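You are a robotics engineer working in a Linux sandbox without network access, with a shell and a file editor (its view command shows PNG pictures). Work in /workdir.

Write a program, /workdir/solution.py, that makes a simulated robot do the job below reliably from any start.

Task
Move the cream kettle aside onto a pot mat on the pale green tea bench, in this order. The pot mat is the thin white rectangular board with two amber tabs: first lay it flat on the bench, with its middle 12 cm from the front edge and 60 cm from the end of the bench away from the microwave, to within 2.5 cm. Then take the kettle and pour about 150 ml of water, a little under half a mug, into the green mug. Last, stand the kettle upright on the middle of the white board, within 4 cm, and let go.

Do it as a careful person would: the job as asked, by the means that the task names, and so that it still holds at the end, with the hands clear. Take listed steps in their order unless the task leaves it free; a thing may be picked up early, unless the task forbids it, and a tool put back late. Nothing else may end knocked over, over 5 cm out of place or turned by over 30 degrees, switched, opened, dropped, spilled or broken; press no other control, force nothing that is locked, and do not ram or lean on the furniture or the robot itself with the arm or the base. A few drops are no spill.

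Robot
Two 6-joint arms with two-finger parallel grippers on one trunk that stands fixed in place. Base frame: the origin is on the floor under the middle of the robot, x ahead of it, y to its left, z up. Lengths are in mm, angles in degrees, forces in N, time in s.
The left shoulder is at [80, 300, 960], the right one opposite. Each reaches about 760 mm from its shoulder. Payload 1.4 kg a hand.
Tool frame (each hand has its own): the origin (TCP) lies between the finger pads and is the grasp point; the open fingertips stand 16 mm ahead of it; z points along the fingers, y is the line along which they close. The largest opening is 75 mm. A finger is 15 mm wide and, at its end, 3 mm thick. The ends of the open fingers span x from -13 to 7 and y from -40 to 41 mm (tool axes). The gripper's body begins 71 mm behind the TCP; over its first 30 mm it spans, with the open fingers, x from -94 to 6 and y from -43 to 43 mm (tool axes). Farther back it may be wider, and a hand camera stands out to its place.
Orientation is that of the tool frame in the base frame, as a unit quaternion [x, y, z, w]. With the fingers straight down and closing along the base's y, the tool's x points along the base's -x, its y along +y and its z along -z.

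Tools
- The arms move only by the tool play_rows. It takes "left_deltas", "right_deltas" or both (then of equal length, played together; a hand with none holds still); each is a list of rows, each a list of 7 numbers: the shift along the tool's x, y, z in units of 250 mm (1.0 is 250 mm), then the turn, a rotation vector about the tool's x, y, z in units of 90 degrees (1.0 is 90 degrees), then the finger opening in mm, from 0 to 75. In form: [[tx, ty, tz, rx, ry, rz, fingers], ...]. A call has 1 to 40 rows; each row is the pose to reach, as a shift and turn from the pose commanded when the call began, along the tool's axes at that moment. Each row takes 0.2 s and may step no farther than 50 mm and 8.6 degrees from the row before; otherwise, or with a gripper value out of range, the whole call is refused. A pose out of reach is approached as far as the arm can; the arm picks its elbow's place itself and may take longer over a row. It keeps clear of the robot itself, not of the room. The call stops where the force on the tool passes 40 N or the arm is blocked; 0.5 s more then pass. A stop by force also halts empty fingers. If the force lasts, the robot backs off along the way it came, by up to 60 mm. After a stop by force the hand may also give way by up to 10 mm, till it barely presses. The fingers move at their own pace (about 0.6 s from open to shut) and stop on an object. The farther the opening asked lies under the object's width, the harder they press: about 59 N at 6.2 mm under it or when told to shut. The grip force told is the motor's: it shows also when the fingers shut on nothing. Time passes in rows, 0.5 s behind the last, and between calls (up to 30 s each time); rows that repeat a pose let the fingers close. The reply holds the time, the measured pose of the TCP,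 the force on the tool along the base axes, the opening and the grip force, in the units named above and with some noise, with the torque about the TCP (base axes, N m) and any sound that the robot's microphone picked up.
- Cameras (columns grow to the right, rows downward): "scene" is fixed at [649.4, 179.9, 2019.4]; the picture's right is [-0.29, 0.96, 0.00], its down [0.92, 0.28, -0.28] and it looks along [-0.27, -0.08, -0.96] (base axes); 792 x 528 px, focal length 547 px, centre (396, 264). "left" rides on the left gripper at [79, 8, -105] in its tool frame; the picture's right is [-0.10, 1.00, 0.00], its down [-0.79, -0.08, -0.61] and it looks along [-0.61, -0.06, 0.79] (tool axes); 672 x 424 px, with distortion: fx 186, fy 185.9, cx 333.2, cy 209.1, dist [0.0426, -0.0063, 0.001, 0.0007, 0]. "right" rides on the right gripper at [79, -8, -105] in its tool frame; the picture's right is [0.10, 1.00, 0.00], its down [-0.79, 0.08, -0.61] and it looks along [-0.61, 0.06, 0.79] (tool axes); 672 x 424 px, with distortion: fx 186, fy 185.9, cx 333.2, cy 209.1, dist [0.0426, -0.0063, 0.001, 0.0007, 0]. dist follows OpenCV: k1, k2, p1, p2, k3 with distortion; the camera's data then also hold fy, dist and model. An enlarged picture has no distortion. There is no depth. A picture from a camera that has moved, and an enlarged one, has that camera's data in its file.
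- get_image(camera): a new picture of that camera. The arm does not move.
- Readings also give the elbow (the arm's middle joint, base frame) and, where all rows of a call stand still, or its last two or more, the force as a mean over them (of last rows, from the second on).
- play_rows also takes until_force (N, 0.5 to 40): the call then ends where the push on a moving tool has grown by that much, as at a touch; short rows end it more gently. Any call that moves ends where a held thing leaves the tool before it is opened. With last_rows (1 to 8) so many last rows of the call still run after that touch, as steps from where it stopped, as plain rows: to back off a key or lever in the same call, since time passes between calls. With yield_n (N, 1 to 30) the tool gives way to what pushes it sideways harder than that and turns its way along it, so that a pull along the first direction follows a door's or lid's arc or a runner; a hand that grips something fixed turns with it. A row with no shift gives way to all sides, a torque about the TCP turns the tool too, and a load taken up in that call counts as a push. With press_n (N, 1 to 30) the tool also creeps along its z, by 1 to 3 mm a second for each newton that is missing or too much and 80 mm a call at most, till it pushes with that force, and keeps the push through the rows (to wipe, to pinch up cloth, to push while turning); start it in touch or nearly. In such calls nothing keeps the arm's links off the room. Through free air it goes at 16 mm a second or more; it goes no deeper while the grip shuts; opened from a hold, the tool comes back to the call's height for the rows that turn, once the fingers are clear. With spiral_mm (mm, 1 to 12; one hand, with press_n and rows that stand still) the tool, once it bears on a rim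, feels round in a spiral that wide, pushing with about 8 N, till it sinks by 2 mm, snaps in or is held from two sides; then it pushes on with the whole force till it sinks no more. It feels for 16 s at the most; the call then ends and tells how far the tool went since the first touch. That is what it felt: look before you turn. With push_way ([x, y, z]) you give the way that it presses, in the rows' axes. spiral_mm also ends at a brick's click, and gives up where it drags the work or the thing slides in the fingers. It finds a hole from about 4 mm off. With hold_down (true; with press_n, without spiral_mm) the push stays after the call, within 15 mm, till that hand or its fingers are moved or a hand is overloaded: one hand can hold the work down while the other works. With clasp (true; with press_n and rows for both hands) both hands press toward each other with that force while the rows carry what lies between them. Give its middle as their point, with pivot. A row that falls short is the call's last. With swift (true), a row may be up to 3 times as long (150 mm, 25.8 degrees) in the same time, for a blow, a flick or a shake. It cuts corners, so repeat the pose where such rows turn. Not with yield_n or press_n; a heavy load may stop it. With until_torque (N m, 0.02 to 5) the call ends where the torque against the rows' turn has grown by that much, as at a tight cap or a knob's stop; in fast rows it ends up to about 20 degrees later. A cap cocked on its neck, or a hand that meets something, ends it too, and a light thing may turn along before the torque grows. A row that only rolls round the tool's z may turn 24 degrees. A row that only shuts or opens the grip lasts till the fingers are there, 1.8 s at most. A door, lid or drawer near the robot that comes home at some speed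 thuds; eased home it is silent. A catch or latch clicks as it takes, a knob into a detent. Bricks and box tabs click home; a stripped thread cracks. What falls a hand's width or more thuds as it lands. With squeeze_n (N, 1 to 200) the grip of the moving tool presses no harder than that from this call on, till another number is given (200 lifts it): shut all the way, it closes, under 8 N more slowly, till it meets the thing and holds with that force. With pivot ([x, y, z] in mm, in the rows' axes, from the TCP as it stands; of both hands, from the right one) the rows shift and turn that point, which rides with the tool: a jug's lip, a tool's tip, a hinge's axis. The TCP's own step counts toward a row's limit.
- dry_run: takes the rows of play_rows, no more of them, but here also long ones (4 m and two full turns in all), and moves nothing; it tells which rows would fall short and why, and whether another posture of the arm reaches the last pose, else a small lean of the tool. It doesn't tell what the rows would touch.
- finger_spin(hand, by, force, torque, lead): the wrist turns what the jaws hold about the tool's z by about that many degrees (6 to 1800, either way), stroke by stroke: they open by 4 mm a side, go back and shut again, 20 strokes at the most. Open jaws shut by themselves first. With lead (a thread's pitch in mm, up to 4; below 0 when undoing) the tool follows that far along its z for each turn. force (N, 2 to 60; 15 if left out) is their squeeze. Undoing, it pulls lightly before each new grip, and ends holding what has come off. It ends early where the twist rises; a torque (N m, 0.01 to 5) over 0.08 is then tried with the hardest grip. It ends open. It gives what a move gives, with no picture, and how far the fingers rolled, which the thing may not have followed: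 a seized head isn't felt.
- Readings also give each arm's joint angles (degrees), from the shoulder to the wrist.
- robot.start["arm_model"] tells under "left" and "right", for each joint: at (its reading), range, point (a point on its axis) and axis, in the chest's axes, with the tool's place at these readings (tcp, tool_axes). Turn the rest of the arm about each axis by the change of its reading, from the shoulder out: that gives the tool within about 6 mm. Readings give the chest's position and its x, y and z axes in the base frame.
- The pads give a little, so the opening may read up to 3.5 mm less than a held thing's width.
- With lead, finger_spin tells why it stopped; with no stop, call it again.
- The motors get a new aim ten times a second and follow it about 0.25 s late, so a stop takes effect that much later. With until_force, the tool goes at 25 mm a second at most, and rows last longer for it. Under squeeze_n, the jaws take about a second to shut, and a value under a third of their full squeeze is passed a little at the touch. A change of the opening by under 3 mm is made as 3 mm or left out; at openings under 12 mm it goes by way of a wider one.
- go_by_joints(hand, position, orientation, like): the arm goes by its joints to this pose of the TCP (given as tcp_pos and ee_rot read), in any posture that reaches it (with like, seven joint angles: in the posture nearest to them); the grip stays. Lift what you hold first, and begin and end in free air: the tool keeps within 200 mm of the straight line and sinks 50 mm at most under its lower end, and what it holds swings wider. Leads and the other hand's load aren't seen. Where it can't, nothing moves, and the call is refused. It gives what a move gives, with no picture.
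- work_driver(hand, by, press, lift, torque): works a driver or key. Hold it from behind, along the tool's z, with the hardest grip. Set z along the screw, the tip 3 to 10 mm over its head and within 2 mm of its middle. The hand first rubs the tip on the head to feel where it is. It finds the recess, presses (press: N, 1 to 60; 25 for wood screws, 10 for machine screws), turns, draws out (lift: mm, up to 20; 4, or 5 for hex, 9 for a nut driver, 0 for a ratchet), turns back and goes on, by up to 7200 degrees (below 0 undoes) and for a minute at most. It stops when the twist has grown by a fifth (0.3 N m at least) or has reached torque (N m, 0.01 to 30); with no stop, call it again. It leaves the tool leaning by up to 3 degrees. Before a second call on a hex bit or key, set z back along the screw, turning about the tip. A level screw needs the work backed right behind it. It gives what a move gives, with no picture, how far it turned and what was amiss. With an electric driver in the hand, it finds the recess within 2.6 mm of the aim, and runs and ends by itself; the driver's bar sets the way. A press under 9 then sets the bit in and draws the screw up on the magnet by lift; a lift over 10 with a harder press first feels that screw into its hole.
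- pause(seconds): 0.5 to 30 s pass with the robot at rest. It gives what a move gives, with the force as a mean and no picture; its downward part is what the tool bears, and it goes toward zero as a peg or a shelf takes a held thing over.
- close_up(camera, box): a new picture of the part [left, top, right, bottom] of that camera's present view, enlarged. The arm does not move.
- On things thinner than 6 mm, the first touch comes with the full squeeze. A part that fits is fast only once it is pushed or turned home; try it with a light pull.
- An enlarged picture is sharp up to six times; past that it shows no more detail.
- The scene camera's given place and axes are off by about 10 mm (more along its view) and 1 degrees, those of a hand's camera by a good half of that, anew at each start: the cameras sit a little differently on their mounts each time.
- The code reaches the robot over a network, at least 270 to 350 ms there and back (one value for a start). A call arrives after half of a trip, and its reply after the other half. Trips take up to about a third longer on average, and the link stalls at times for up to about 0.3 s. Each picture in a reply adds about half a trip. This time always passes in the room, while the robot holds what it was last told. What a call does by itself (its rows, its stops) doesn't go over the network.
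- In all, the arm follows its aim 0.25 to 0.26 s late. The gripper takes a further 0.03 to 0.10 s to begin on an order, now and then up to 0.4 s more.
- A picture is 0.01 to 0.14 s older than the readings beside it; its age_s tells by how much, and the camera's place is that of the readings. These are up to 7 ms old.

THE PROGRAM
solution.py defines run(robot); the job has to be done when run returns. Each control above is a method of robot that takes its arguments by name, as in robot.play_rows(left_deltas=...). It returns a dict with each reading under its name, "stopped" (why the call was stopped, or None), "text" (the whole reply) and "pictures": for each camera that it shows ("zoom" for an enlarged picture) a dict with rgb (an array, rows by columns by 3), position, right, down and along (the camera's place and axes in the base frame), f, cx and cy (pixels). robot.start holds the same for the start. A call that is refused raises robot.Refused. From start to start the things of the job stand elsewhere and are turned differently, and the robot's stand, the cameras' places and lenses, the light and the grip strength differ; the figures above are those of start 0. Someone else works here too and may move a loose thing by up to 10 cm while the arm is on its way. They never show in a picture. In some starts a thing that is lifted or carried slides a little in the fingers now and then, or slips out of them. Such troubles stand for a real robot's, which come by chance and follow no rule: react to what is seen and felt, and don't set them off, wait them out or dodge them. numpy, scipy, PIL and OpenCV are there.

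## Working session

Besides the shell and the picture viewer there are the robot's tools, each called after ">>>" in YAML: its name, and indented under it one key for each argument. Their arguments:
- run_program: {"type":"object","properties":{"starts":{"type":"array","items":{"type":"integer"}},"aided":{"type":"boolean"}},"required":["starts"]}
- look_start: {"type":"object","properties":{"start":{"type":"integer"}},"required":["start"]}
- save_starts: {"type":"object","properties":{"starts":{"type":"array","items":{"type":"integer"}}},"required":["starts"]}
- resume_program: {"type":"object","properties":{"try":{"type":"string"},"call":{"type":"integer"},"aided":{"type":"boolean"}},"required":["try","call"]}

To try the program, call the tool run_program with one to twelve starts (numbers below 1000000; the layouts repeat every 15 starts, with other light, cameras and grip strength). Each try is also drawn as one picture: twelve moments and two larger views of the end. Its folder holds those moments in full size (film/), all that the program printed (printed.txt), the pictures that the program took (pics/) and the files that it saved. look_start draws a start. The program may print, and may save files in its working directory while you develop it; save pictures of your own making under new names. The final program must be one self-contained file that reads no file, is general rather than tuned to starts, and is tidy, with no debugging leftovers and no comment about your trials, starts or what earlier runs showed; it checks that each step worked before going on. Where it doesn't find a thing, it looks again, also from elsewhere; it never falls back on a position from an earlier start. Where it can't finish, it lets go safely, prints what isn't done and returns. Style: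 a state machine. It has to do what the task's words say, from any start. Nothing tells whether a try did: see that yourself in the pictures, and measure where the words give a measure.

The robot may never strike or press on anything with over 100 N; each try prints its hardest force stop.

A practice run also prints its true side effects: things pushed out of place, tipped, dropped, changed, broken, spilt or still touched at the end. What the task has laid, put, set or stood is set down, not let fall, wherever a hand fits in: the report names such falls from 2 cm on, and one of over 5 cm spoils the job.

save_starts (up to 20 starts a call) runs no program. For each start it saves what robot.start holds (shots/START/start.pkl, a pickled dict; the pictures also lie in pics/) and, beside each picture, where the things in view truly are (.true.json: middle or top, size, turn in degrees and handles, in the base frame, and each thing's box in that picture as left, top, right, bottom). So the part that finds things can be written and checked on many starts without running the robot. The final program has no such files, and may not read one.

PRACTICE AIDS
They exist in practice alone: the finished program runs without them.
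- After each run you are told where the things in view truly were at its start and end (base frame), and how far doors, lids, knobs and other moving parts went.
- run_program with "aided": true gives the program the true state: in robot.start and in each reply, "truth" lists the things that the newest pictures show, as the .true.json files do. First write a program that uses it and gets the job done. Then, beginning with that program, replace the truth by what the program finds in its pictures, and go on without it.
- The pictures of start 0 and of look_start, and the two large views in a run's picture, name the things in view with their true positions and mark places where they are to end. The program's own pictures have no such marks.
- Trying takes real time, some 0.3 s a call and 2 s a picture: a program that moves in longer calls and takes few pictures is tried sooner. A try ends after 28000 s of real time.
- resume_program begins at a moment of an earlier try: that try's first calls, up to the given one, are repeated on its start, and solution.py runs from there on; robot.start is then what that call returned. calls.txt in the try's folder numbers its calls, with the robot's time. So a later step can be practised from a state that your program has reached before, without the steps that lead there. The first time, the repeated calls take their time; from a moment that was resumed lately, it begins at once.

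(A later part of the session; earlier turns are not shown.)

```bash
cd /workdir && ls && wc -l src/* && cat src/a_geom.py src/b_arm.py
```

```text
__pycache__
dev.py
exp1.py
exp2.py
exp3.py
exp4.py
exp5.py
exp6.py
exp7.py
exp8.py
exp9.py
lib.py
mock.py
mont.py
pics
runs
shots
solution.py
src
start0
tmp
   57 src/a_geom.py
  117 src/b_arm.py
  223 src/c_view.py
  178 src/d_things.py
  575 total
from copy import copy
from dataclasses import dataclass, replace

import cv2
import numpy as np
from scipy import ndimage
from scipy.optimize import differential_evolution, least_squares
from scipy.spatial.transform import Rotation

X, Y, Z = np.eye(3)


class Trouble(Exception):
    """A step that cannot be finished."""


def vec(*values):
    return np.array(values, float)


def norm(v):
    return float(np.linalg.norm(v))


def turn(axis, degrees):
    return cv2.Rodrigues(np.asarray(axis, float) * np.radians(degrees))[0]


def rotvec(R):
    return np.degrees(cv2.Rodrigues(R)[0].ravel())


def from_rotvec(degrees):
    return turn(degrees, 1.0)


def heading(degrees):
    return vec(np.cos(np.radians(degrees)), np.sin(np.radians(degrees)), 0)


def tool_axes(azimuth, pitch, roll=0.0):
    """Fingers toward the azimuth and pitched down; level, the camera is below them."""
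    return turn(Z, azimuth) @ turn(Y, pitch + 90) @ turn(Z, roll)


def between(a, b, share):
    """The pose at that share of the way from pose a to pose b."""
    return a[0] + (b[0] - a[0]) * share, from_rotvec(rotvec(b[1] @ a[1].T) * share) @ a[1]


def fill_in(poses, step, angle):
    """The way along the poses after the first, in even steps of at most that size."""
    way = []
    for a, b in zip(poses, poses[1:]):
        count = int(np.ceil(max(norm(b[0] - a[0]) / step, norm(rotvec(b[1] @ a[1].T)) / angle, 1)))
        way += [between(a, b, i / count) for i in range(1, count + 1)]
    return way
class Arm:
    """One arm. Its joints are soft, so each aim is led by what load and friction take."""

    STIFFNESS = np.radians([80, 80, 80, 10, 10, 10])   # N m a degree
    FRICTION = vec(0.3, 0.7, 0.7, 0.7, 0.6, 0.5)       # degrees that a joint trails
    MOST_LEAD = 112                                    # mm; beyond it a resting arm counts as blocked
    USED = [0, 1, 3, 4, 5, 6]

    def __init__(self, robot, side):
        self.robot, self.side, self.reply = robot, side, robot.start
        model, chest = robot.start["arm_model"][side], vec(*robot.start["chest position"])
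        self.zero = np.array(model["at"])[self.USED]
        self.limits = np.array(model["range"])[self.USED] + [1.0, -1.0]
        self.limits[2, 0] = 18
        self.points = np.array(model["point"])[self.USED] + chest
        self.axes = np.array([np.array(model["axis"][i]) / norm(model["axis"][i]) for i in self.USED])
        self.tool = np.array(model["tcp"]) + chest, Rotation.from_matrix(np.array(model["tool_axes"]).T).as_matrix()
        self.opening = 75.0
        self.weight, self.load_at = 0.0, np.zeros(3)
        self.start_afresh()

    def start_afresh(self):
        """Take the measured pose as the commanded one, as the robot does after a stop."""
        self.command = self.pose()
        self.aim = self.pose()
        self.q = self.joints()
        self.drag, self.trim = np.zeros(6), np.zeros(6)

    def read(self, name):
        return np.array(self.reply[f"{self.side}_{name}"], float)

    def pose(self):
        return self.read("tcp_pos"), Rotation.from_quat(self.read("ee_rot")).as_matrix()

    def joints(self):
        return self.read("joint angles")[self.USED]

    def chain(self, q):
        """The tool's pose, and a point on each joint's axis with that axis."""
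        R, t, points, axes = np.eye(3), np.zeros(3), [], []
        for point, axis, angle in zip(self.points, self.axes, q - self.zero):
            points.append(R @ point + t)
            axes.append(R @ axis)
            R = R @ turn(axis, angle)
            t = points[-1] - R @ point
        return (R @ self.tool[0] + t, R @ self.tool[1]), np.array(points), np.array(axes)

    def solve(self, pose, q):
        """Joint angles near q for the pose, and by how much they miss it."""
        for _ in range(40):
            (p, R), points, axes = self.chain(q)
            miss = np.r_[pose[0] - p, 200 * np.radians(rotvec(pose[1] @ R.T))]
            if norm(miss) < 0.05:
                break
            J = np.c_[np.cross(axes, p - points), 200 * axes]
            change = np.degrees(np.linalg.solve(J @ J.T + 25 * np.eye(6), J @ miss))
            q = np.clip(q + change * min(1, 15 / np.abs(change).max()), *self.limits.T)
        return q, norm(miss)

    def sag(self, q, weight):
        """How far each joint gives under the load."""
        (p, R), points, axes = self.chain(q)
        return np.cross(axes, p + R @ self.load_at - points)[:, 2] * -weight / 1000 / self.STIFFNESS

    def lead(self, q, weight):
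        return norm(self.chain(q - self.sag(q, weight))[0][0] - self.chain(q)[0][0])

    def solve_way(self, poses):
        q, way = self.q, []
        for pose in poses:
            q, miss = self.solve(pose, q)
            if miss > 8:
                raise Trouble(f"the {self.side} arm does not reach {np.round(pose[0])}")
            way.append(q)
        return way

    def go(self, *poses, step=25, angle=5, **options):
        """Move along straight lines through the poses."""
        return self.follow(self.solve_way(fill_in([self.aim, *poses], step, angle)), **options)

    def follow(self, way, weights=None, opening=None, rest=0, **options):
        """Move through joint angles, one set a row. Tells whether it got to the end."""
        if opening is not None:
            self.opening = float(opening)
        weights = np.full(len(way), self.weight) if weights is None else weights
        aims = [self.command]
        for q, weight in zip(way, weights):
            self.drag = np.clip(self.drag + 3 * (q - self.q), -self.FRICTION, self.FRICTION)
            self.q, self.weight = q, weight
            led = q - self.sag(q, weight) + self.drag + self.trim
            aims.append(self.chain(np.clip(led, *self.limits.T))[0])
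        self.aim = self.chain(self.q)[0]
        rows = fill_in(aims, 48, 8.2) + aims[-1:] * rest
        return all(self.play(rows[i:i + 40], **options) for i in range(0, len(rows), 40))

    def play(self, poses, **options):
        p, R = self.command
        rows = [[*(R.T @ (a - p) / 250), *(rotvec(R.T @ B) / 90), self.opening] for a, B in poses]
        self.reply = self.robot.play_rows(**{f"{self.side}_deltas": np.array(rows).tolist()}, **options)
        self.command = poses[-1]
        if self.reply["stopped"] or "out of reach" in self.reply["text"]:
            self.start_afresh()
            return False
        return True

    def hold(self, rows, **options):
        return self.follow([self.q], rest=rows - 1, **options)

    def settle(self, within=2.5, rounds=3):
        """Work off what the readings still differ from the aim."""
        for _ in range(rounds):
            if norm(self.pose()[0] - self.aim[0]) < within and norm(rotvec(self.pose()[1] @ self.aim[1].T)) < 0.4 * within:
                break
            short = self.q - self.joints()
            self.drag = np.clip(self.drag + 2 * short, -self.FRICTION, self.FRICTION)
            self.trim = self.trim + 0.7 * short
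            self.hold(1)
```

```bash
cd /workdir && cat src/c_view.py
```

```text
# Colour contrasts: weights on log red, green and blue that are higher inside an outline.
ANY = vec(0, 0, 0)
DARK = vec(-1, -1, -1) / 3
GREEN = vec(-0.5, 1, -0.5)
WHITE = -DARK - GREEN
AMBER = vec(0.7, 0, -0.7)
BLUE = vec(-0.8, -0.2, 1)


class Placed:
    """Something whose pose is guessed, to within the doubt (mm along and degrees about x, y, z)."""

    MIDDLE = np.zeros(3)
    LEAST_QUALITY = 0.5

    def __init__(self, pose, doubt):
        self.pose = self.guess = pose
        self.doubt = np.array(doubt, float)

    def local(self, points):
        return (points - self.pose[0]) @ self.pose[1]

    def world(self, points):
        return points @ self.pose[1].T + self.pose[0]

    def strayed(self):
        return np.r_[self.pose[0] - self.guess[0], rotvec(self.pose[1] @ self.guess[1].T)]

    def shift(self, change):
        self.pose = self.pose[0] + change[:3], from_rotvec(change[3:]) @ self.pose[1]


class View(Placed):
    """A picture with its camera, and the solids that may hide things from it."""

    def __init__(self, picture, doubt, screens=()):
        axes = Rotation.from_matrix(np.c_[picture["right"], picture["down"], picture["along"]]).as_matrix()
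        super().__init__((np.array(picture["position"], float), axes), np.repeat(doubt, 3))
        self.tone = np.log(picture["rgb"].astype(np.float32) + 15)
        self.size = np.array(self.tone.shape[1::-1])
        self.focal = vec(picture["f"], picture.get("fy", picture["f"]))
        self.centre = vec(picture["cx"], picture["cy"]) - 0.5
        self.lens = np.array(picture.get("dist", np.zeros(5)), float)
        self.screens, self.soft = list(screens), {}

    def project(self, points):
        p = self.local(points)
        depth = np.maximum(p[..., 2], 1e-3)
        x, y = np.clip(p[..., 0] / depth, -2.2, 2.2), np.clip(p[..., 1] / depth, -2.2, 2.2)
        k1, k2, p1, p2, _ = self.lens
        r2 = np.minimum(x * x + y * y, 5)
        radial = 1 + k1 * r2 + k2 * r2 * r2
        bent = [x * radial + 2 * p1 * x * y + p2 * (r2 + 2 * x * x), y * radial + 2 * p2 * x * y + p1 * (r2 + 2 * y * y)]
        return np.where(p[..., 2:] > 20, np.stack(bent, -1) * self.focal + self.centre, -1e4)

    def inside(self, pixels, border=3):
        return np.all((pixels >= border) & (pixels < self.size - border), axis=-1)

    def slope(self, points):
        """Pixels moved for each mm that the points move along x, y and z."""
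        return np.stack([self.project(points + axis) for axis in (X, Y, Z)], -1) - self.project(points)[..., None]

    def hidden(self, points, thing):
        """Which of the points lie behind a screen or behind the thing itself."""
        hidden = np.zeros(len(points), bool)
        for solid in self.screens + [thing] * isinstance(thing, (Kettle, Mug)):
            starts = solid.local(points)
            rays = solid.local(self.pose[0]) - starts
            length = np.linalg.norm(rays, axis=1, keepdims=True)
            nearest = ((solid.MIDDLE - starts) * rays).sum(axis=1, keepdims=True) / length
            shares = np.clip(nearest + np.arange(-140, 141, 5), 3, length - 20) / length
            hidden |= solid.holds(starts[:, None] + shares[..., None] * rays[:, None]).any(axis=1)
        return hidden

    def trace(self, thing):
        """The part of the thing's outline in sight: points, pixels, outward normals, pixels a mm, contrasts."""
        points, along, outward, contrast = thing.outline(thing.local(self.pose[0]))
        places = thing.world(points)
        pixels, slope = self.project(places), self.slope(places) @ thing.pose[1]
        tangent = np.einsum("nij,nj->ni", slope, along)
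        normals = tangent[:, ::-1] * [1, -1] / (np.linalg.norm(tangent, axis=1, keepdims=True) + 1e-9)
        normals *= np.sign(np.einsum("ni,nij,nj->n", normals, slope, outward))[:, None]
        scale = np.linalg.norm(np.einsum("ni,nij->nj", normals, slope), axis=1)
        seen = self.inside(pixels) & (scale > 0)
        seen[seen] = ~self.hidden(places[seen], thing)
        return points[seen], pixels[seen], normals[seen], scale[seen], contrast[seen]

    def marks(self, thing, reach):
        """Where the picture has an edge within that many mm of each point of the thing's outline."""
        points, pixels, normals, scale, contrast = self.trace(thing)
        if len(points) < 8:
            return None
        pitch = np.maximum(0.5, scale * reach / 16)[:, None]
        offsets = np.arange(-22, 23) * pitch
        across = pixels[:, None] + offsets[..., None] * normals[:, None]
        aside = (normals[:, ::-1] * [1, -1] * np.maximum(1, 0.8 * scale)[:, None])[:, None]
        profile = np.mean([sample(self.tone, across + k * aside) for k in (-1.5, -0.5, 0.5, 1.5)], axis=0)
        rise = edge_height(-4.5 * ndimage.gaussian_filter1d(profile, 1.5, axis=1, order=1), contrast[:, None])
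        width = np.maximum(2, scale * reach)[:, None]
        merit = np.sqrt(np.maximum(rise, 0)) * np.maximum(0, 1 - 0.5 * (offsets / width) ** 2)
        crest = np.c_[np.zeros((len(rise), 1), bool), (rise[:, 1:-1] >= rise[:, :-2]) & (rise[:, 1:-1] > rise[:, 2:])]
        best = np.argmax(merit[:, :-1] * crest, axis=1)
        rows = np.arange(len(best))
        before, top, after = (rise[rows, best + k] for k in (-1, 0, 1))
        found = offsets[rows, best] + pitch[:, 0] * np.clip((before - after) / (2 * (before - 2 * top + after) - 1e-9), -0.5, 0.5)
        trust = np.where(best > 0, top ** 2 / (top ** 2 + 0.07 ** 2), 0)
        return Marks(self, thing, points, pixels + found[:, None] * normals, normals, np.maximum(0.5, 0.6 * scale), trust)

    def softened(self, sigma):
        if sigma not in self.soft:
            self.soft[sigma] = cv2.GaussianBlur(self.tone, (0, 0), sigma)
        return self.soft[sigma]

    def likely_shifts(self, thing, shifts, blur):
        """For each shift of the thing, how well its outline lies on the picture's edges."""
        points, _, normals, scale, contrast = self.trace(thing)
        if len(points) < 8:
            return np.zeros(len(shifts))
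        keep = slice(None, None, len(points) // 90 + 1)
        sigma = max(1.0, np.round(2 * blur * np.median(scale)) / 2)
        soft, reach = self.softened(sigma), sigma * normals[keep]
        pixels = self.project(thing.world(points[keep]) + shifts[:, None])
        across = sample(soft, pixels - reach) - sample(soft, pixels + reach)
        along = sample(soft, pixels - reach[:, ::-1] * [1, -1]) - sample(soft, pixels + reach[:, ::-1] * [1, -1])
        rise = edge_height(across, contrast[keep])
        merit = rise / (np.abs(rise) + 2 * np.abs(edge_height(along, contrast[keep])) + 0.08)
        return (merit * self.inside(pixels)).mean(axis=1) * len(points) / (len(points) + 20)


def sample(image, pixels):
    return cv2.remap(image, pixels.astype(np.float32), None, cv2.INTER_LINEAR, borderMode=cv2.BORDER_REPLICATE)


def edge_height(step, contrast):
    return np.where(contrast.any(axis=-1), (step * contrast).sum(axis=-1), np.linalg.norm(step, axis=-1) / 2)


@dataclass
class Marks:
    """Edge points of a picture that belong to points of a thing."""

    view: View
    thing: Placed
    points: np.ndarray
    pixels: np.ndarray
    normals: np.ndarray
    noise: np.ndarray
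    trust: np.ndarray

    def misses(self):
        return ((self.view.project(self.thing.world(self.points)) - self.pixels) * self.normals).sum(axis=1) / self.noise

    def agreement(self):
        return self.trust / (1 + (self.misses() / 2.5) ** 4)

    def quality(self):
        return self.agreement().sum() / (len(self.points) + 10)


def adjust(all_marks, movers, slack):
    """One least-squares step of the movers toward the marks. Misses far beyond the slack count little."""
    doubts = np.concatenate([mover.doubt for mover in movers])
    matrix = np.eye(len(doubts))
    pull = np.concatenate([mover.strayed() for mover in movers]) / (doubts + 1e-9) * (doubts > 0)
    for marks in all_marks:
        places, misses = marks.thing.world(marks.points), marks.misses()
        slope = np.einsum("ni,nij->nj", marks.normals, marks.view.slope(places)) / marks.noise[:, None]
        J = np.hstack([((mover is marks.thing) - (mover is marks.view))
                       * np.c_[slope, np.radians(np.cross(places - mover.pose[0], slope))] for mover in movers]) * doubts
        weights = 0.3 * marks.trust / (1 + (misses / slack) ** 2) ** 2
        matrix += (J.T * weights) @ J
        pull += (J.T * weights) @ misses
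    for mover, change in zip(movers, (-np.linalg.solve(matrix, pull) * doubts).reshape(-1, 6)):
        mover.shift(change)


def snap(view, thing, reaches=(12, 9, 6, 4, 3, 3)):
    """Draw the thing onto the picture's edges. Gives the last marks."""
    marks = None
    for reach in reaches:
        marks = view.marks(thing, reach)
        if marks is None:
            return None
        for _ in range(2):
            adjust([marks], [thing], slack=reach)
    return marks


def lattice(spread, step):
    """Offsets that fill the spread along x, y and z, at most a step apart."""
    counts = np.ceil(np.maximum(spread, 0) / step).astype(int)
    return np.stack(np.meshgrid(*[step * np.arange(-n, n + 1.0) for n in counts]), -1).reshape(-1, 3)


def find(view, thing, spread, turns=(0,), step=5, tries=5):
    """Seek a copy of the thing within that spread and those turns of its pose. Gives its marks, or None."""
    thing, (place, axes) = copy(thing), thing.pose
    near, leads = lattice(np.minimum(spread, 40), step), []
    for cell in lattice(np.subtract(spread, 40), 80):
        for degrees in turns:
            thing.pose = place + cell, turn(Z, degrees) @ axes
            leads.append(np.c_[place + cell + near, np.full(len(near), degrees), view.likely_shifts(thing, near, 0.7 * step)])
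    leads, found = np.vstack(leads), []
    for _ in range(tries):
        lead = leads[leads[:, 4].argmax()].copy()
        leads[np.linalg.norm(leads[:, :4] - lead[:4], axis=1) < 2.2 * step, 4] = -1
        thing = copy(thing)
        thing.pose = thing.guess = lead[:3], turn(Z, lead[3]) @ axes
        found.append(snap(view, thing))
    best = max(filter(None, found), key=Marks.quality, default=None)
    return best if best and best.quality() > thing.LEAST_QUALITY else None


def fuse(sightings):
    """Move things and cameras till all the sightings, pairs of a thing and marks of it, agree. Gives new marks."""
    all_marks = [replace(marks, thing=thing, trust=marks.agreement()) for thing, marks in sightings if marks]
    movers = list({id(mover): mover for marks in all_marks for mover in (marks.thing, marks.view)}.values())
    for slack in (1e3, 1e3, 1e3, 10):
        adjust(all_marks, movers, slack)
    all_marks = [marks.view.marks(marks.thing, 3) or marks for marks in all_marks]
    for slack in (3, 3):
        adjust(all_marks, movers, slack)
    return all_marks
```

```bash
cd /workdir && cat src/d_things.py dev.py
```

```text
def strokes(*parts):
    """Join parts of an outline: points, directions along and outward, and the contrast."""
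    return [np.vstack([np.broadcast_to(part[i], np.shape(part[0])) for part in parts]) for i in range(4)]


def ring(radius, height, contrast, outward=(1, 0), count=40):
    """A level circle. Outward is given as its parts away from the axis and upward."""
    angles = np.arange(count) * 2 * np.pi / count
    spokes = np.c_[np.cos(angles), np.sin(angles), np.zeros(count)]
    return radius * spokes + height * Z, np.cross(Z, spokes), outward[0] * spokes + outward[1] * Z, contrast


def only(part, keep):
    return [np.broadcast_to(values, part[0].shape)[keep] for values in part]


def line(start, end, outward, contrast, count):
    return np.linspace(start, end, 2 * count + 1)[1::2], (end - start) / norm(end - start), outward, contrast


def frame(middle, first, second, contrast, spacing):
    """A rectangle with these half sides."""
    return [line(middle + s * a - b, middle + s * a + b, s * a / norm(a), contrast, max(1, int(2 * norm(b) / spacing)))
            for a, b in ((first, second), (second, first)) for s in (-1, 1)]


def flanks(eye, profile, contrast, count):
    """The two sides of a turned body, given as heights and radii, as the eye sees them."""
    heights = np.linspace(profile[0][0], profile[0][-1], 2 * count + 1)[1::2]
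    radii = np.interp(heights, *profile)
    taper = np.interp(heights + 0.5, *profile) - np.interp(heights - 0.5, *profile)
    cosine = (radii + taper * (eye[2] - heights)) / norm(eye[:2])
    parts = []
    for side in (-1, 1):
        angles = np.arctan2(eye[1], eye[0]) + side * np.arccos(np.clip(cosine, -1, 1))
        spokes = np.c_[np.cos(angles), np.sin(angles), np.zeros(count)]
        part = radii[:, None] * spokes + heights[:, None] * Z, taper[:, None] * spokes + Z, spokes, contrast
        parts.append(only(part, np.abs(cosine) < 0.9))
    return parts


def within_turned(points, profile):
    return np.hypot(points[..., 0], points[..., 1]) < np.interp(points[..., 2], *profile, left=0, right=0) - 1.5


class Kettle(Placed):
    """Origin in the middle of its foot, y toward the spout."""

    HEIGHTS = vec(13, 100, 190)
    RADII = vec(79.3, 69.3, 58.9)
    FOOT = vec(78.2, 15.0, 77.8, 0.4)                  # radius and height of its upper and its lower edge
    LID = vec(58.2, 197.7, 58.5, 195.0)                # the same for the lid
    HANDLE = vec([-76, 34.5], [-110, 44.2], [-120.8, 52.7], [-127.2, 67.2], [-121.6, 157.7], [-113.5, 172], [-98.4, 179.8], [-66, 177.2])
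    TUBE = vec(10.8)
    GAUGE = vec(77.3, 33.7, 65.8, 143.8, 12.2, 168.2)  # radius and height of its ends, half its width, bearing
    SPOUT = vec(21.4, 55.0, 194.8, 6.1, 74.5, 193.5)
    LIP = vec(0, 78, 194)
    GRIP = vec(0, -125, 116)
    HEAVY = vec(0, 0, 60)
    MIDDLE = vec(0, 0, 100)

    def outline(self, eye):
        lid, shoulder = ring(*self.LID[:2], DARK), ring(*self.LID[2:4], DARK, (0, -1))
        foot, sole = ring(*self.FOOT[:2], DARK, (0, 1)), ring(*self.FOOT[2:], DARK, (0, -1))
        near, round_ = lid[0][:, :2] @ eye[:2] > 0, lid[0][:, 1] < 40
        from_above = eye[2] > self.LID[1] + 30
        parts = [*flanks(eye, (self.HEIGHTS, self.RADII), ANY, 18), only(foot, near), only(sole, near),
                 only(lid, round_ & ~near & from_above), only(shoulder, round_ & near)]
        front = heading(self.GAUGE[5])
        if eye @ front > max(90, 0.25 * norm(eye)):
            low, high = self.GAUGE[0] * front + self.GAUGE[1] * Z, self.GAUGE[2] * front + self.GAUGE[3] * Z
            parts += frame((low + high) / 2, (high - low) / 2, self.GAUGE[4] * np.cross(Z, front), DARK, 7)
        if from_above:
            parts += [line(self.SPOUT[:3] * [s, 1, 1], self.SPOUT[3:] * [s, 1, 1], s * X + Y, ANY, 4) for s in (-1, 1)]
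        path = np.c_[np.zeros(len(self.HANDLE)), self.HANDLE]
        for start, end, count in zip(path, path[1:], (5, 3, 3, 12, 2, 2, 4)):
            points, along, _, _ = line(start, end, X, DARK, count)
            sight = np.cross(np.cross(along, eye - points), along)
            distance = np.maximum(np.linalg.norm(sight, axis=1, keepdims=True), self.TUBE + 1)
            sight, sine = sight / distance, self.TUBE / distance
            aside = np.cross(along, sight) * np.sqrt(1 - sine ** 2)
            parts += [(points + self.TUBE * (s * aside + sine * sight), along, s * aside, DARK) for s in (-1, 1)]
        return strokes(*parts)

    def holds(self, points):
        return within_turned(points, ([0, *self.HEIGHTS, 198], [77, *self.RADII, 60]))


class Mug(Placed):
    """Origin in the middle of its foot."""

    HEIGHTS = vec(8, 50, 92)
    RADII = vec(37.3, 38.0, 39.0)
    LINING = vec(37.6, 95.0)                           # radius and height of the white lining's edge
    RIM = vec(39.0, 94.0)
    SOLE = vec(36.5, 1.9)
    MIDDLE = vec(0, 0, 50)
    BORE, FLOOR = 33.8, 5.5
    LEVELS = np.arange(1, 92, 0.5)
    LEAST_QUALITY = 0.42

    def outline(self, eye):
        rim, sole = ring(*self.RIM, 2 * GREEN, count=32), ring(*self.SOLE, 2 * GREEN, count=32)
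        facing = rim[0][:, :2] @ eye[:2] / self.RIM[0] - self.RIM[0]
        return strokes(ring(*self.LINING, -2 * GREEN, count=32), only(rim, facing < 0), only(sole, facing > 40),
                       *flanks(eye, (self.HEIGHTS, self.RADII), 2 * GREEN, 10))

    def holds(self, points):
        return within_turned(points, ([4, 92], [35, 37]))


class Mat(Placed):
    """Origin in the middle of its underside, y along its length."""

    HALF = vec(75.0, 100.0)
    TAB = vec(61.5, 10.0, 14.5)                        # where the tabs' middles are, and their half sides
    THICK = 4.0
    MIDDLE = vec(0, 0, 2)

    def outline(self, eye):
        top = self.THICK * Z
        tabs = [part for s in (-1, 1) for part in frame(top + s * self.TAB[0] * X, self.TAB[1] * X, self.TAB[2] * Y, AMBER, 5)]
        return strokes(*frame(top, self.HALF[0] * X, self.HALF[1] * Y, WHITE, 8), *tabs)


class Bench(Placed):
    """Origin at the corner of its top between the front edge and the end away from the microwave."""

    SLAB = vec(30.0)

    def outline(self, eye):
        below = -self.SLAB * Z * (eye[0] < 0)
        return strokes(line(below, below + 1000 * Y, -X, 3 * GREEN, 80), line(0 * X, 520 * X, -Y, 3 * GREEN, 60))


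class Gripper(Placed):
    """In the tool's frame. Its outline is that of the fingers in their own hand's camera."""

    INNER = vec([-6.3, 14], [-18.5, 0.4], [-44, -38.7])                          # x and z on a finger's inner face
    OUTER = vec([5.6, 2.6, 13], [6.1, 6.8, -12.4], [8.2, 21.3, -52.7], [9.3, 20.6, -66])     # y counted from that face
    MIDDLE = vec(-40, 0, -100)

    def __init__(self, pose, gap):
        super().__init__(pose, np.zeros(6))
        self.gap = float(gap)

    def outline(self, eye):
        parts = []
        for side in (-1, 1):
            inner = np.insert(self.INNER, 1, 0, axis=1)
            for path, outward in ((inner, -Y - X), (self.OUTER, Y)):
                path = (path + self.gap / 2 * Y) * [1, side, 1]
                parts += [line(a, b, outward * [1, side, 1], DARK, 7) for a, b in zip(path, path[1:])]
        return strokes(*parts)

    def holds(self, points):
        x, y, z = points[..., 0], np.abs(points[..., 1]), points[..., 2]
        root = (20 - z) / 88
        fingers = (root > 0) & (root < 1) & (np.abs(y - self.gap / 2 - 13 * root) < 5 + 13 * root) & (x < 10) & (x > -14 - 65 * root)
        body = (z <= -66) & (z > -115) & (y < 45) & (x < 6) & (x > -96)
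        wrist = (z <= -115) & (z > -240) & (np.hypot(x + 44, y) < 36)
        return fingers | body | wrist


def water_line(view, mug):
    """For each height in the mug, how much bluer its far wall is just below it than just above; NaN where out of sight."""
    eye = mug.local(view.pose[0])
    angles = np.arctan2(eye[1], eye[0]) + np.radians(np.linspace(120, 240, 41))
    wall = Mug.BORE * np.c_[np.cos(angles), np.sin(angles), 0 * angles] + Mug.LEVELS[:, None, None] * Z
    mouth = wall + (eye - wall) * (Mug.LINING[1] - wall[..., 2:]) / (eye[2] - wall[..., 2:])
    pixels = view.project(mug.world(wall))
    seen = (np.hypot(mouth[..., 0], mouth[..., 1]) < Mug.BORE + 0.5) & view.inside(pixels)
    seen[seen] = ~view.hidden(mug.world(wall[seen]), None)
    blue = np.where(seen, sample(view.softened(1.0), pixels) @ BLUE, np.nan)
    below = sum(np.roll(blue, k, axis=0) for k in (1, 2, 3, 4, 5, 6))
    steps = (below - np.roll(below, -7, axis=0)) / 6
    steps[:6] = steps[-6:] = np.nan
    return np.array([np.nanmedian(row) if np.isfinite(row).sum() >= 10 else np.nan for row in steps])
import glob,os
np_print=None
for f in sorted(glob.glob('/workdir/src/[a-y]_*.py')): exec(compile(open(f).read(),f,'exec'))
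np.set_printoptions(precision=1,suppress=True,linewidth=200)
def things(r):
    T={}
    for o in r.get('truth',[]):
        if o['name'] not in T or ('centre' in o and o['centre'][1]>T[o['name']]['centre'][1]): T[o['name']]=o
    return T
def show(a,tag=''):
    p,R=a.pose(); r=a.reply
    extra=[l for l in r['text'].split('\n') if not l.startswith(('left_','right_','chest','time_s','left joints','right joints'))]
    print(f"[{tag}] t={r['time_s']} p={p} err={p-a.aim[0]} dR={rotvec(R@a.aim[1].T)} F={a.read('force')} gap={a.read('finger_gap')} lead={norm(p-a.command[0]):.0f} q={a.joints()} dq={a.joints()-a.q} trim={a.trim} {extra or ''}")
def kt(r):
    T=things(r); k=T.get('kettle')
    if k: print('      kettle',k['centre'],'yaw',k['yaw'],'tilt',k['tilt'],'h',k['handles'][0],'lid',T.get('kettle lid',{}).get('centre'),T.get('kettle lid',{}).get('handles'),T.get('kettle lid',{}).get('axis'))
def true_mug(T):
    m=T['mug']; c=np.array(m['centre'])-19*heading(m['yaw']); c[2]=995; return c
SP=vec(0,78,194)
def true_k(r):
    T=things(r); lid=T['kettle lid']; x=np.array(lid['axis']); x/=norm(x)
    h=np.array(T['kettle']['handles'][0]); d=np.array(lid['handles'][0])-h; d/=norm(d); x-=d*(d@x); x/=norm(x)
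    a=np.arctan2(109,138); n=np.cross(x,d); y=d*np.cos(a)-n*np.sin(a); R=np.c_[x,y,np.cross(x,y)]
    return h-R@vec(0,-125,113),R
import sys
def quiet_end():
    print('\n'*3+' '*1500)
def ticket(name):
    for i in range(1000):
        try: os.mkdir(f'/workdir/tmp/ticket_{name}_{i}'); return i
        except FileExistsError: pass
def extra(r): return [l[:200] for l in r['text'].split('\n') if not l.startswith(('left_','right_','chest','time_s','left joints','right joints'))] or ''
import json
from PIL import Image
def load_pic(path):
    d=json.load(open(path[:-4]+'.json')); d={k:(np.array(v) if isinstance(v,list) else v) for k,v in d.items()}
    d['rgb']=np.array(Image.open(path).convert('RGB')); return d
def draw(view,items,zoom=1,box=None):
    im=np.clip(np.exp(view.tone)-15,0,255).astype(np.uint8); im=np.clip(im*(1.0 if im.mean()>110 else 120/im.mean()),0,255).astype(np.uint8)
    o=np.zeros(2)
    if box is not None:
        box=np.clip(np.array(box).astype(int),0,[*view.size,*view.size]); im=im[box[1]:box[3],box[0]:box[2]]; o=box[:2]
    im=np.ascontiguousarray(cv2.resize(im,None,fx=zoom,fy=zoom,interpolation=cv2.INTER_CUBIC))
    for t in items:
        if t is None: continue
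        if isinstance(t,Marks):
            px=view.project(t.thing.world(t.points)); col=[(0,255,0) if a>.5 else (255,0,0) for a in t.agreement()]
        else: px=view.trace(t)[1]; col=[(255,255,0)]*len(px)
        for p,c in zip(px,col): cv2.circle(im,tuple(np.round(((p-o+.5)*zoom-.5)*8).astype(int)),10,c,-1,cv2.LINE_AA,3)
    return im
def sheet(ims,cols,path,width=1600):
    h=max(i.shape[0] for i in ims); w=max(i.shape[1] for i in ims); rows=-(-len(ims)//cols)
    M=np.zeros((h*rows,w*cols,3),np.uint8)
    for k,i in enumerate(ims): M[k//cols*h:k//cols*h+i.shape[0],k%cols*w:k%cols*w+i.shape[1]]=i
    if M.shape[1]>width: M=cv2.resize(M,None,fx=width/M.shape[1],fy=width/M.shape[1],interpolation=cv2.INTER_AREA)
    Image.fromarray(M).save(path)
```

```bash
cd /workdir && cat exp1.py; echo ------------; cat exp5.py
```

```text
import sys; sys.path.insert(0,'/workdir')
from dev import *
SP=vec(0,78,194)
def kpose(mug,psi,th,back=None,up=0):
    Rk=turn(Z,psi)@turn(X,-th); z=max(1022,928+194*np.cos(np.radians(th)))+up
    d=np.interp(th,[0,30,45,55],[80,45,22,15]) if back is None else back
    return vec(*mug[:2],z)-heading(psi+90)*d-Rk@SP,Rk
def kdist(P,K,Rk):
    l=(P-K)@Rk; r=np.hypot(l[...,0],l[...,1]); z=l[...,2]
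    dr=r-(78-16*np.clip(z,0,205)/205); dz=np.maximum(-z,z-205)
    body=np.hypot(np.maximum(dr,0),np.maximum(dz,0))+np.minimum(np.maximum(dr,dz),0)
    hd=np.linalg.norm(np.stack([l[...,0],np.maximum(np.abs(l[...,1]+95)-35,0),np.maximum(np.abs(l[...,2]-115)-75,0)],-1),axis=-1)-14
    return np.minimum(body,hd)
cam=np.array([79,-8,-105.]); cr,cd,ca=np.array([.1,1,0]),np.array([-.79,.08,-.61]),np.array([-.61,.06,.79])
HAND=np.array([[0,-40,16],[0,40,16],[0,0,-40],[-94,43,-71],[-94,-43,-71],[6,43,-71],[6,-43,-71],[100,0,-105],[80,25,-95],[80,-25,-95]])
def viewpoint(Rr,mug,psi):
    poses=[kpose(mug,psi,t) for t in (40,60,80)]
    def ev(q):
        (a,B),P,A=Rr.chain(q); c=a+B@cam
        pts=np.r_[a+HAND@B.T,[P[2]+(P[3]-P[2])*t for t in (0,.3,.6,1)],P[4:5]]
        rad=np.r_[np.zeros(len(HAND)),np.full(5,45)]
        clr=min((kdist(pts,K,Rk)-rad).min() for K,Rk in poses)
        low=(pts[:,2]-rad).min()
        m=B.T@(vec(*mug[:2],970)-c); u,v=m@cr/(m@ca),m@cd/(m@ca)
        d=c-mug; el=np.degrees(np.arctan2(d[2],np.hypot(*d[:2]))); az=np.degrees(np.arctan2(d[1],d[0]))
        off=az-(psi-90)
        return -(min(el,52)+min(off,90)*.6-max(0,60-clr)-max(0,1120-low)-100*(max(0,abs(u)-1.2)+max(0,-v-.7)+max(0,v-.1)+(m@ca<0)*10)-.01*np.linalg.norm(d))
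    return differential_evolution(ev,[(10,90),(0,100),(20,120),(-80,80),(15,165),(-110,110)],popsize=10,maxiter=50,seed=1,polish=False).x
def jway(qs,step=4):
    out=[]
    for a,b in zip(qs,qs[1:]):
        n=int(np.ceil(np.abs(b-a).max()/step)); out+=[a+(b-a)*i/n for i in range(1,n+1)]
    return out
def hand_zoom(robot,name,c,p,half):
    d=p-c['position']; z=d@c['along']; x,y=d@c['right']/z,d@c['down']/z
    if 'dist' in c:
        r2=x*x+y*y; k=1+c['dist'][0]*r2+c['dist'][1]*r2*r2; x*=k;y*=k
    u,v=c['cx']+c['f']*x,c['cy']+c['f']*y; h=half*c['f']/z; H,W=c['rgb'].shape[:2]
    return robot.close_up(camera=name,box=[int(max(0,u-1.5*h)),int(max(0,v-h)),int(min(W,u+1.5*h)),int(min(H,v+h))])
def run(robot):
    s=robot.start; T=things(s)
    L=Arm(robot,'left'); Rr=Arm(robot,'right')
    h0=np.array(T['kettle']['handles'][0]); K0=h0+[0,125,-113]
    mug=true_mug(T); print('mug',mug)
    h=h0+[3,8,4]
    R=tool_axes(0,5,-4)
    L.go((vec(330,260,1080),tool_axes(-10,65)),(vec(420,h[1]+110,1130),tool_axes(-20,30)),(h-110*R[:,2]+[0,0,10],R),opening=65); show(L,'pre')
    L.go((h,R),step=10); show(L,'in')
    L.settle(); show(L,'settled')
    L.hold(5,opening=0); show(L,'shut')
    g,Rg=L.pose(); g=g-K0
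    def tool(k): return k[0]+k[1]@g,k[1]@Rg
    L.load_at=Rg.T@(vec(0,0,60)-g)
    for psi in range(-20,-90,-2):
        q=np.array([0,-20,120,0,40,60.])
        for _ in range(3): q,e=L.solve(tool(kpose(mug,psi,65)),q)
        if q[4]<26: break
    print('psi',psi)
    L.follow([L.q]*5,weights=np.linspace(2,9.5,5)); show(L,'preload')
    I=np.eye(3); end=kpose(mug,psi,38)
    mid=between((K0,I),end,.55); mid[0][2]=1045
    ks=fill_in([(K0,I),(K0+[-4,0,24],I)],6,5)+fill_in([(K0+[-4,0,24],I),(K0+[-45,0,95],I)],12,5)+fill_in([(K0+[-45,0,95],I),mid,end],18,3.2)
    way=L.solve_way([tool(k) for k in ks]); print(len(way),[round(L.lead(q,13.5)) for q in way])
    W=np.minimum(13.5,10.5+np.arange(len(way)))
    ok=L.follow(way,weights=W); show(L,'carried')
    L.settle(); show(L,'settled')
    r=robot.get_image(camera='scene'); kt(r); sc=r['pictures']['scene']
    print('   want h',end[0]+end[1]@vec(0,-125,113),'lid',end[0]+end[1]@vec(0,-3,199))
    if not ok: return
    qv=viewpoint(Rr,mug,psi); via=qv.copy(); via[0]=-10
    print('view',qv)
    Rr.follow(jway([Rr.q,vec(-36,-10,85,70,80,-50),via,qv])); show(Rr,'view')
    r=robot.get_image(camera='right'); rc=r['pictures']['right']; kt(r)
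    hand_zoom(robot,'right',rc,mug+[0,0,0],110)
    for th in np.arange(44,80,2.):
        k=kpose(mug,psi,th)
        L.go(tool(k),angle=1); show(L,th)
        r=hand_zoom(robot,'right',rc,mug,90); kt(r)
        print('   want h',k[0]+k[1]@vec(0,-125,113),'lid',k[0]+k[1]@vec(0,-3,199))
    hand_zoom(robot,'scene',sc,mug,90)
    L.go(tool(kpose(mug,psi,55)),tool(kpose(mug,psi,40)),angle=4); show(L,'back')
    r=hand_zoom(robot,'right',rc,mug,90); kt(r)
    hand_zoom(robot,'scene',sc,mug,90)
------------
import sys; sys.path.insert(0,'/workdir')
from dev import *
from exp1 import kdist,HAND,cam,cr,cd,ca,jway,hand_zoom
from exp3 import slip
import pickle
DEPTH=19; UP=3
def kpose(mug,psi,th,back=5,left=0,up=0):
    Rk=turn(Z,psi)@turn(X,-th); z=max(1017,928+194*np.cos(np.radians(th)))+up
    return vec(*mug[:2],z)-heading(psi+90)*back-heading(psi)*left-Rk@SP,Rk
def viewpoint(Rr,mug,psi,full=False):
    poses=[kpose(mug,psi,50,40,30,50),kpose(mug,psi,60),kpose(mug,psi,88)]
    K,Rk=kpose(mug,psi,62)
    see=np.r_[[mug+[0,0,-30]],K+np.array([[0,78,194],[60,0,195],[0,-60,195],[0,0,222],[0,70,90],[70,0,90]])@Rk.T]
    def ev(q,full=False):
        (a,B),P,A=Rr.chain(q); c=a+B@cam
        pts=np.r_[a+HAND@B.T,[P[2]+(P[3]-P[2])*t for t in (0,.3,.6,1)],P[4:5]]
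        rad=np.r_[np.zeros(len(HAND)),np.full(5,45)]
        clr=min((kdist(pts,K,Rk)-rad).min() for K,Rk in poses)
        low=(pts[:,2]-rad).min()
        m=(see-c)@B; zz=np.maximum(m@ca,1); u,v=m@cr/zz,m@cd/zz
        hid=np.clip(np.minimum(np.minimum(.25+.85*(v+.1),.75)-np.abs(u-.05),v+.2),0,1)
        out=np.maximum(0,np.abs(u)-np.r_[1.25,[1.5]*6])+np.maximum(0,np.abs(v)-np.r_[.8,[.95]*6])
        d=c-mug; el=np.degrees(np.arctan2(d[2],np.hypot(*d[:2]))); az=np.degrees(np.arctan2(d[1],d[0]))
        off=az-(psi-90)
        if full: return f'el {el:.0f} off {off:.0f} dist {norm(d):.0f} clr {clr:.0f} low {low:.0f} u {u} v {v} hid {hid.sum():.2f} out {out.sum():.2f}'
        return -(min(el,58)+min(off,80)*.25-max(0,65-clr)-max(0,1120-low)-60*(hid.sum()+out.sum())-.01*norm(d))
    q=differential_evolution(ev,[(10,90),(0,100),(20,120),(-80,80),(15,165),(-110,110)],popsize=10,maxiter=60,seed=1,polish=False).x
    print('!! view',q,ev(q,True))
    return q
def extra(r): return [l[:200] for l in r['text'].split('\n') if not l.startswith(('left_','right_','chest','time_s','left joints','right joints'))] or ''
_play=Arm.play
def play(self,poses,**o):
    ok=_play(self,poses,**o)
    if extra(self.reply): print('   >>',self.reply['time_s'],extra(self.reply))
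    return ok
Arm.play=play
def run(robot):
    s=robot.start; T=things(s)
    L=Arm(robot,'left'); Rr=Arm(robot,'right')
    h0=np.array(T['kettle']['handles'][0]); K0=h0+[0,125,-113]
    mug=true_mug(T); sc=s['pictures']['scene']
    R=tool_axes(0,5,-4)
    h=h0+[0,7,UP]+R[:,2]*DEPTH
    L.go((vec(330,260,1080),tool_axes(-10,65)),(vec(420,h[1]+110,1130),tool_axes(-20,30)),(h-190*R[:,2]+[0,30,20],R),opening=62)
    r=robot.get_image(camera='left'); hand_zoom(robot,'left',r['pictures']['left'],K0+[0,-30,100],150)
    L.go((h-90*R[:,2],R)); robot.get_image(camera='left')
    L.go((h,R),step=12)
    L.hold(5,opening=0); robot.get_image(camera='left')
    g,Rg=L.pose(); g=g-K0
    def tool(k): return k[0]+k[1]@g,k[1]@Rg
    L.load_at=Rg.T@(vec(0,0,60)-g)
    for psi in range(-20,-90,-2):
        q=np.array([0,-20,120,0,40,60.])
        for _ in range(3): q,e=L.solve(tool(kpose(mug,psi,80)),q)
        if q[4]<24: break
    L.follow([L.q]*3,weights=np.linspace(2,7,3))
    I=np.eye(3); end=kpose(mug,psi,50,40,30,50)
    mid=between((K0,I),end,.5); mid[0][2]=1055
    ks=fill_in([(K0,I),(K0+[-8,0,24],I)],5,5)+fill_in([(K0+[-8,0,24],I),(K0+[-65,0,95],I)],14,5)+fill_in([(K0+[-65,0,95],I),mid,end],19,3.5)
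    way=L.solve_way([tool(k) for k in ks])
    W=np.minimum(13.5,9+1.5*np.arange(len(way)))
    ok=L.follow(way,weights=W); slip(L.reply,L,g,Rg,f'carried {psi}')
    if not ok: return
    robot.get_image(camera='left')
    qv=viewpoint(Rr,mug,psi); via=qv.copy(); via[0]=-10
    Rr.follow(jway([Rr.q,vec(-36,-10,85,70,80,-50),via,qv],5),opening=0)
    r=robot.get_image(camera='right'); rc=r['pictures']['right']
    log=[]
    def pic(name,c,p,half,tag):
        r=hand_zoom(robot,name,c,p,half); log.append(dict(tag=tag,cam=name,t=L.reply['time_s'],k=true_k(L.reply),tool=L.pose(),mug=true_mug(things(L.reply)))); pickle.dump(log,open('log.pkl','wb'))
    pic('right',rc,mug,70,'empty')
    def regrip():
        nonlocal g,Rg
        K,Rk=true_k(L.reply); p,R=L.pose(); g,Rg=Rk.T@(p-K),Rk.T@R
    def info(tag):
        K,Rk=true_k(L.reply); print(L.reply['time_s'],tag,'tilt %.1f'%np.degrees(np.arccos(Rk[2,2])),'lip',turn(Z,-psi)@(K+Rk@SP-mug),'err',(L.pose()[0]-L.aim[0]).round(),'slip',(Rk.T@(L.pose()[0]-K)-g).round(),rotvec(Rg@(Rk.T@L.pose()[1]).T).round())
    regrip(); L.go(tool(kpose(mug,psi,62,up=10))); info('ready'); regrip()
    pic('right',rc,mug+[0,0,70]-60*heading(psi+90),150,'ready'); pic('scene',sc,mug+[0,0,70]-60*heading(psi+90),150,'ready')
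    for th in (72,76,79,82,84,86):
        L.go(tool(kpose(mug,psi,th-9)),step=20,angle=4)
        L.go(tool(kpose(mug,psi,th)),angle=2,rest=2); info(th)
        pic('right',rc,mug+[0,0,20],80,f'pour{th}')
        L.go(tool(kpose(mug,psi,th-14)),angle=5,rest=1)
        L.go(tool(kpose(mug,psi,60,20,70)),step=20,angle=4); info('look')
        pic('right',rc,mug+[0,0,-20],60,f'look{th}'); pic('scene',sc,mug,60,f'look{th}')
    robot.get_image(camera='left')
    quiet_end()
```

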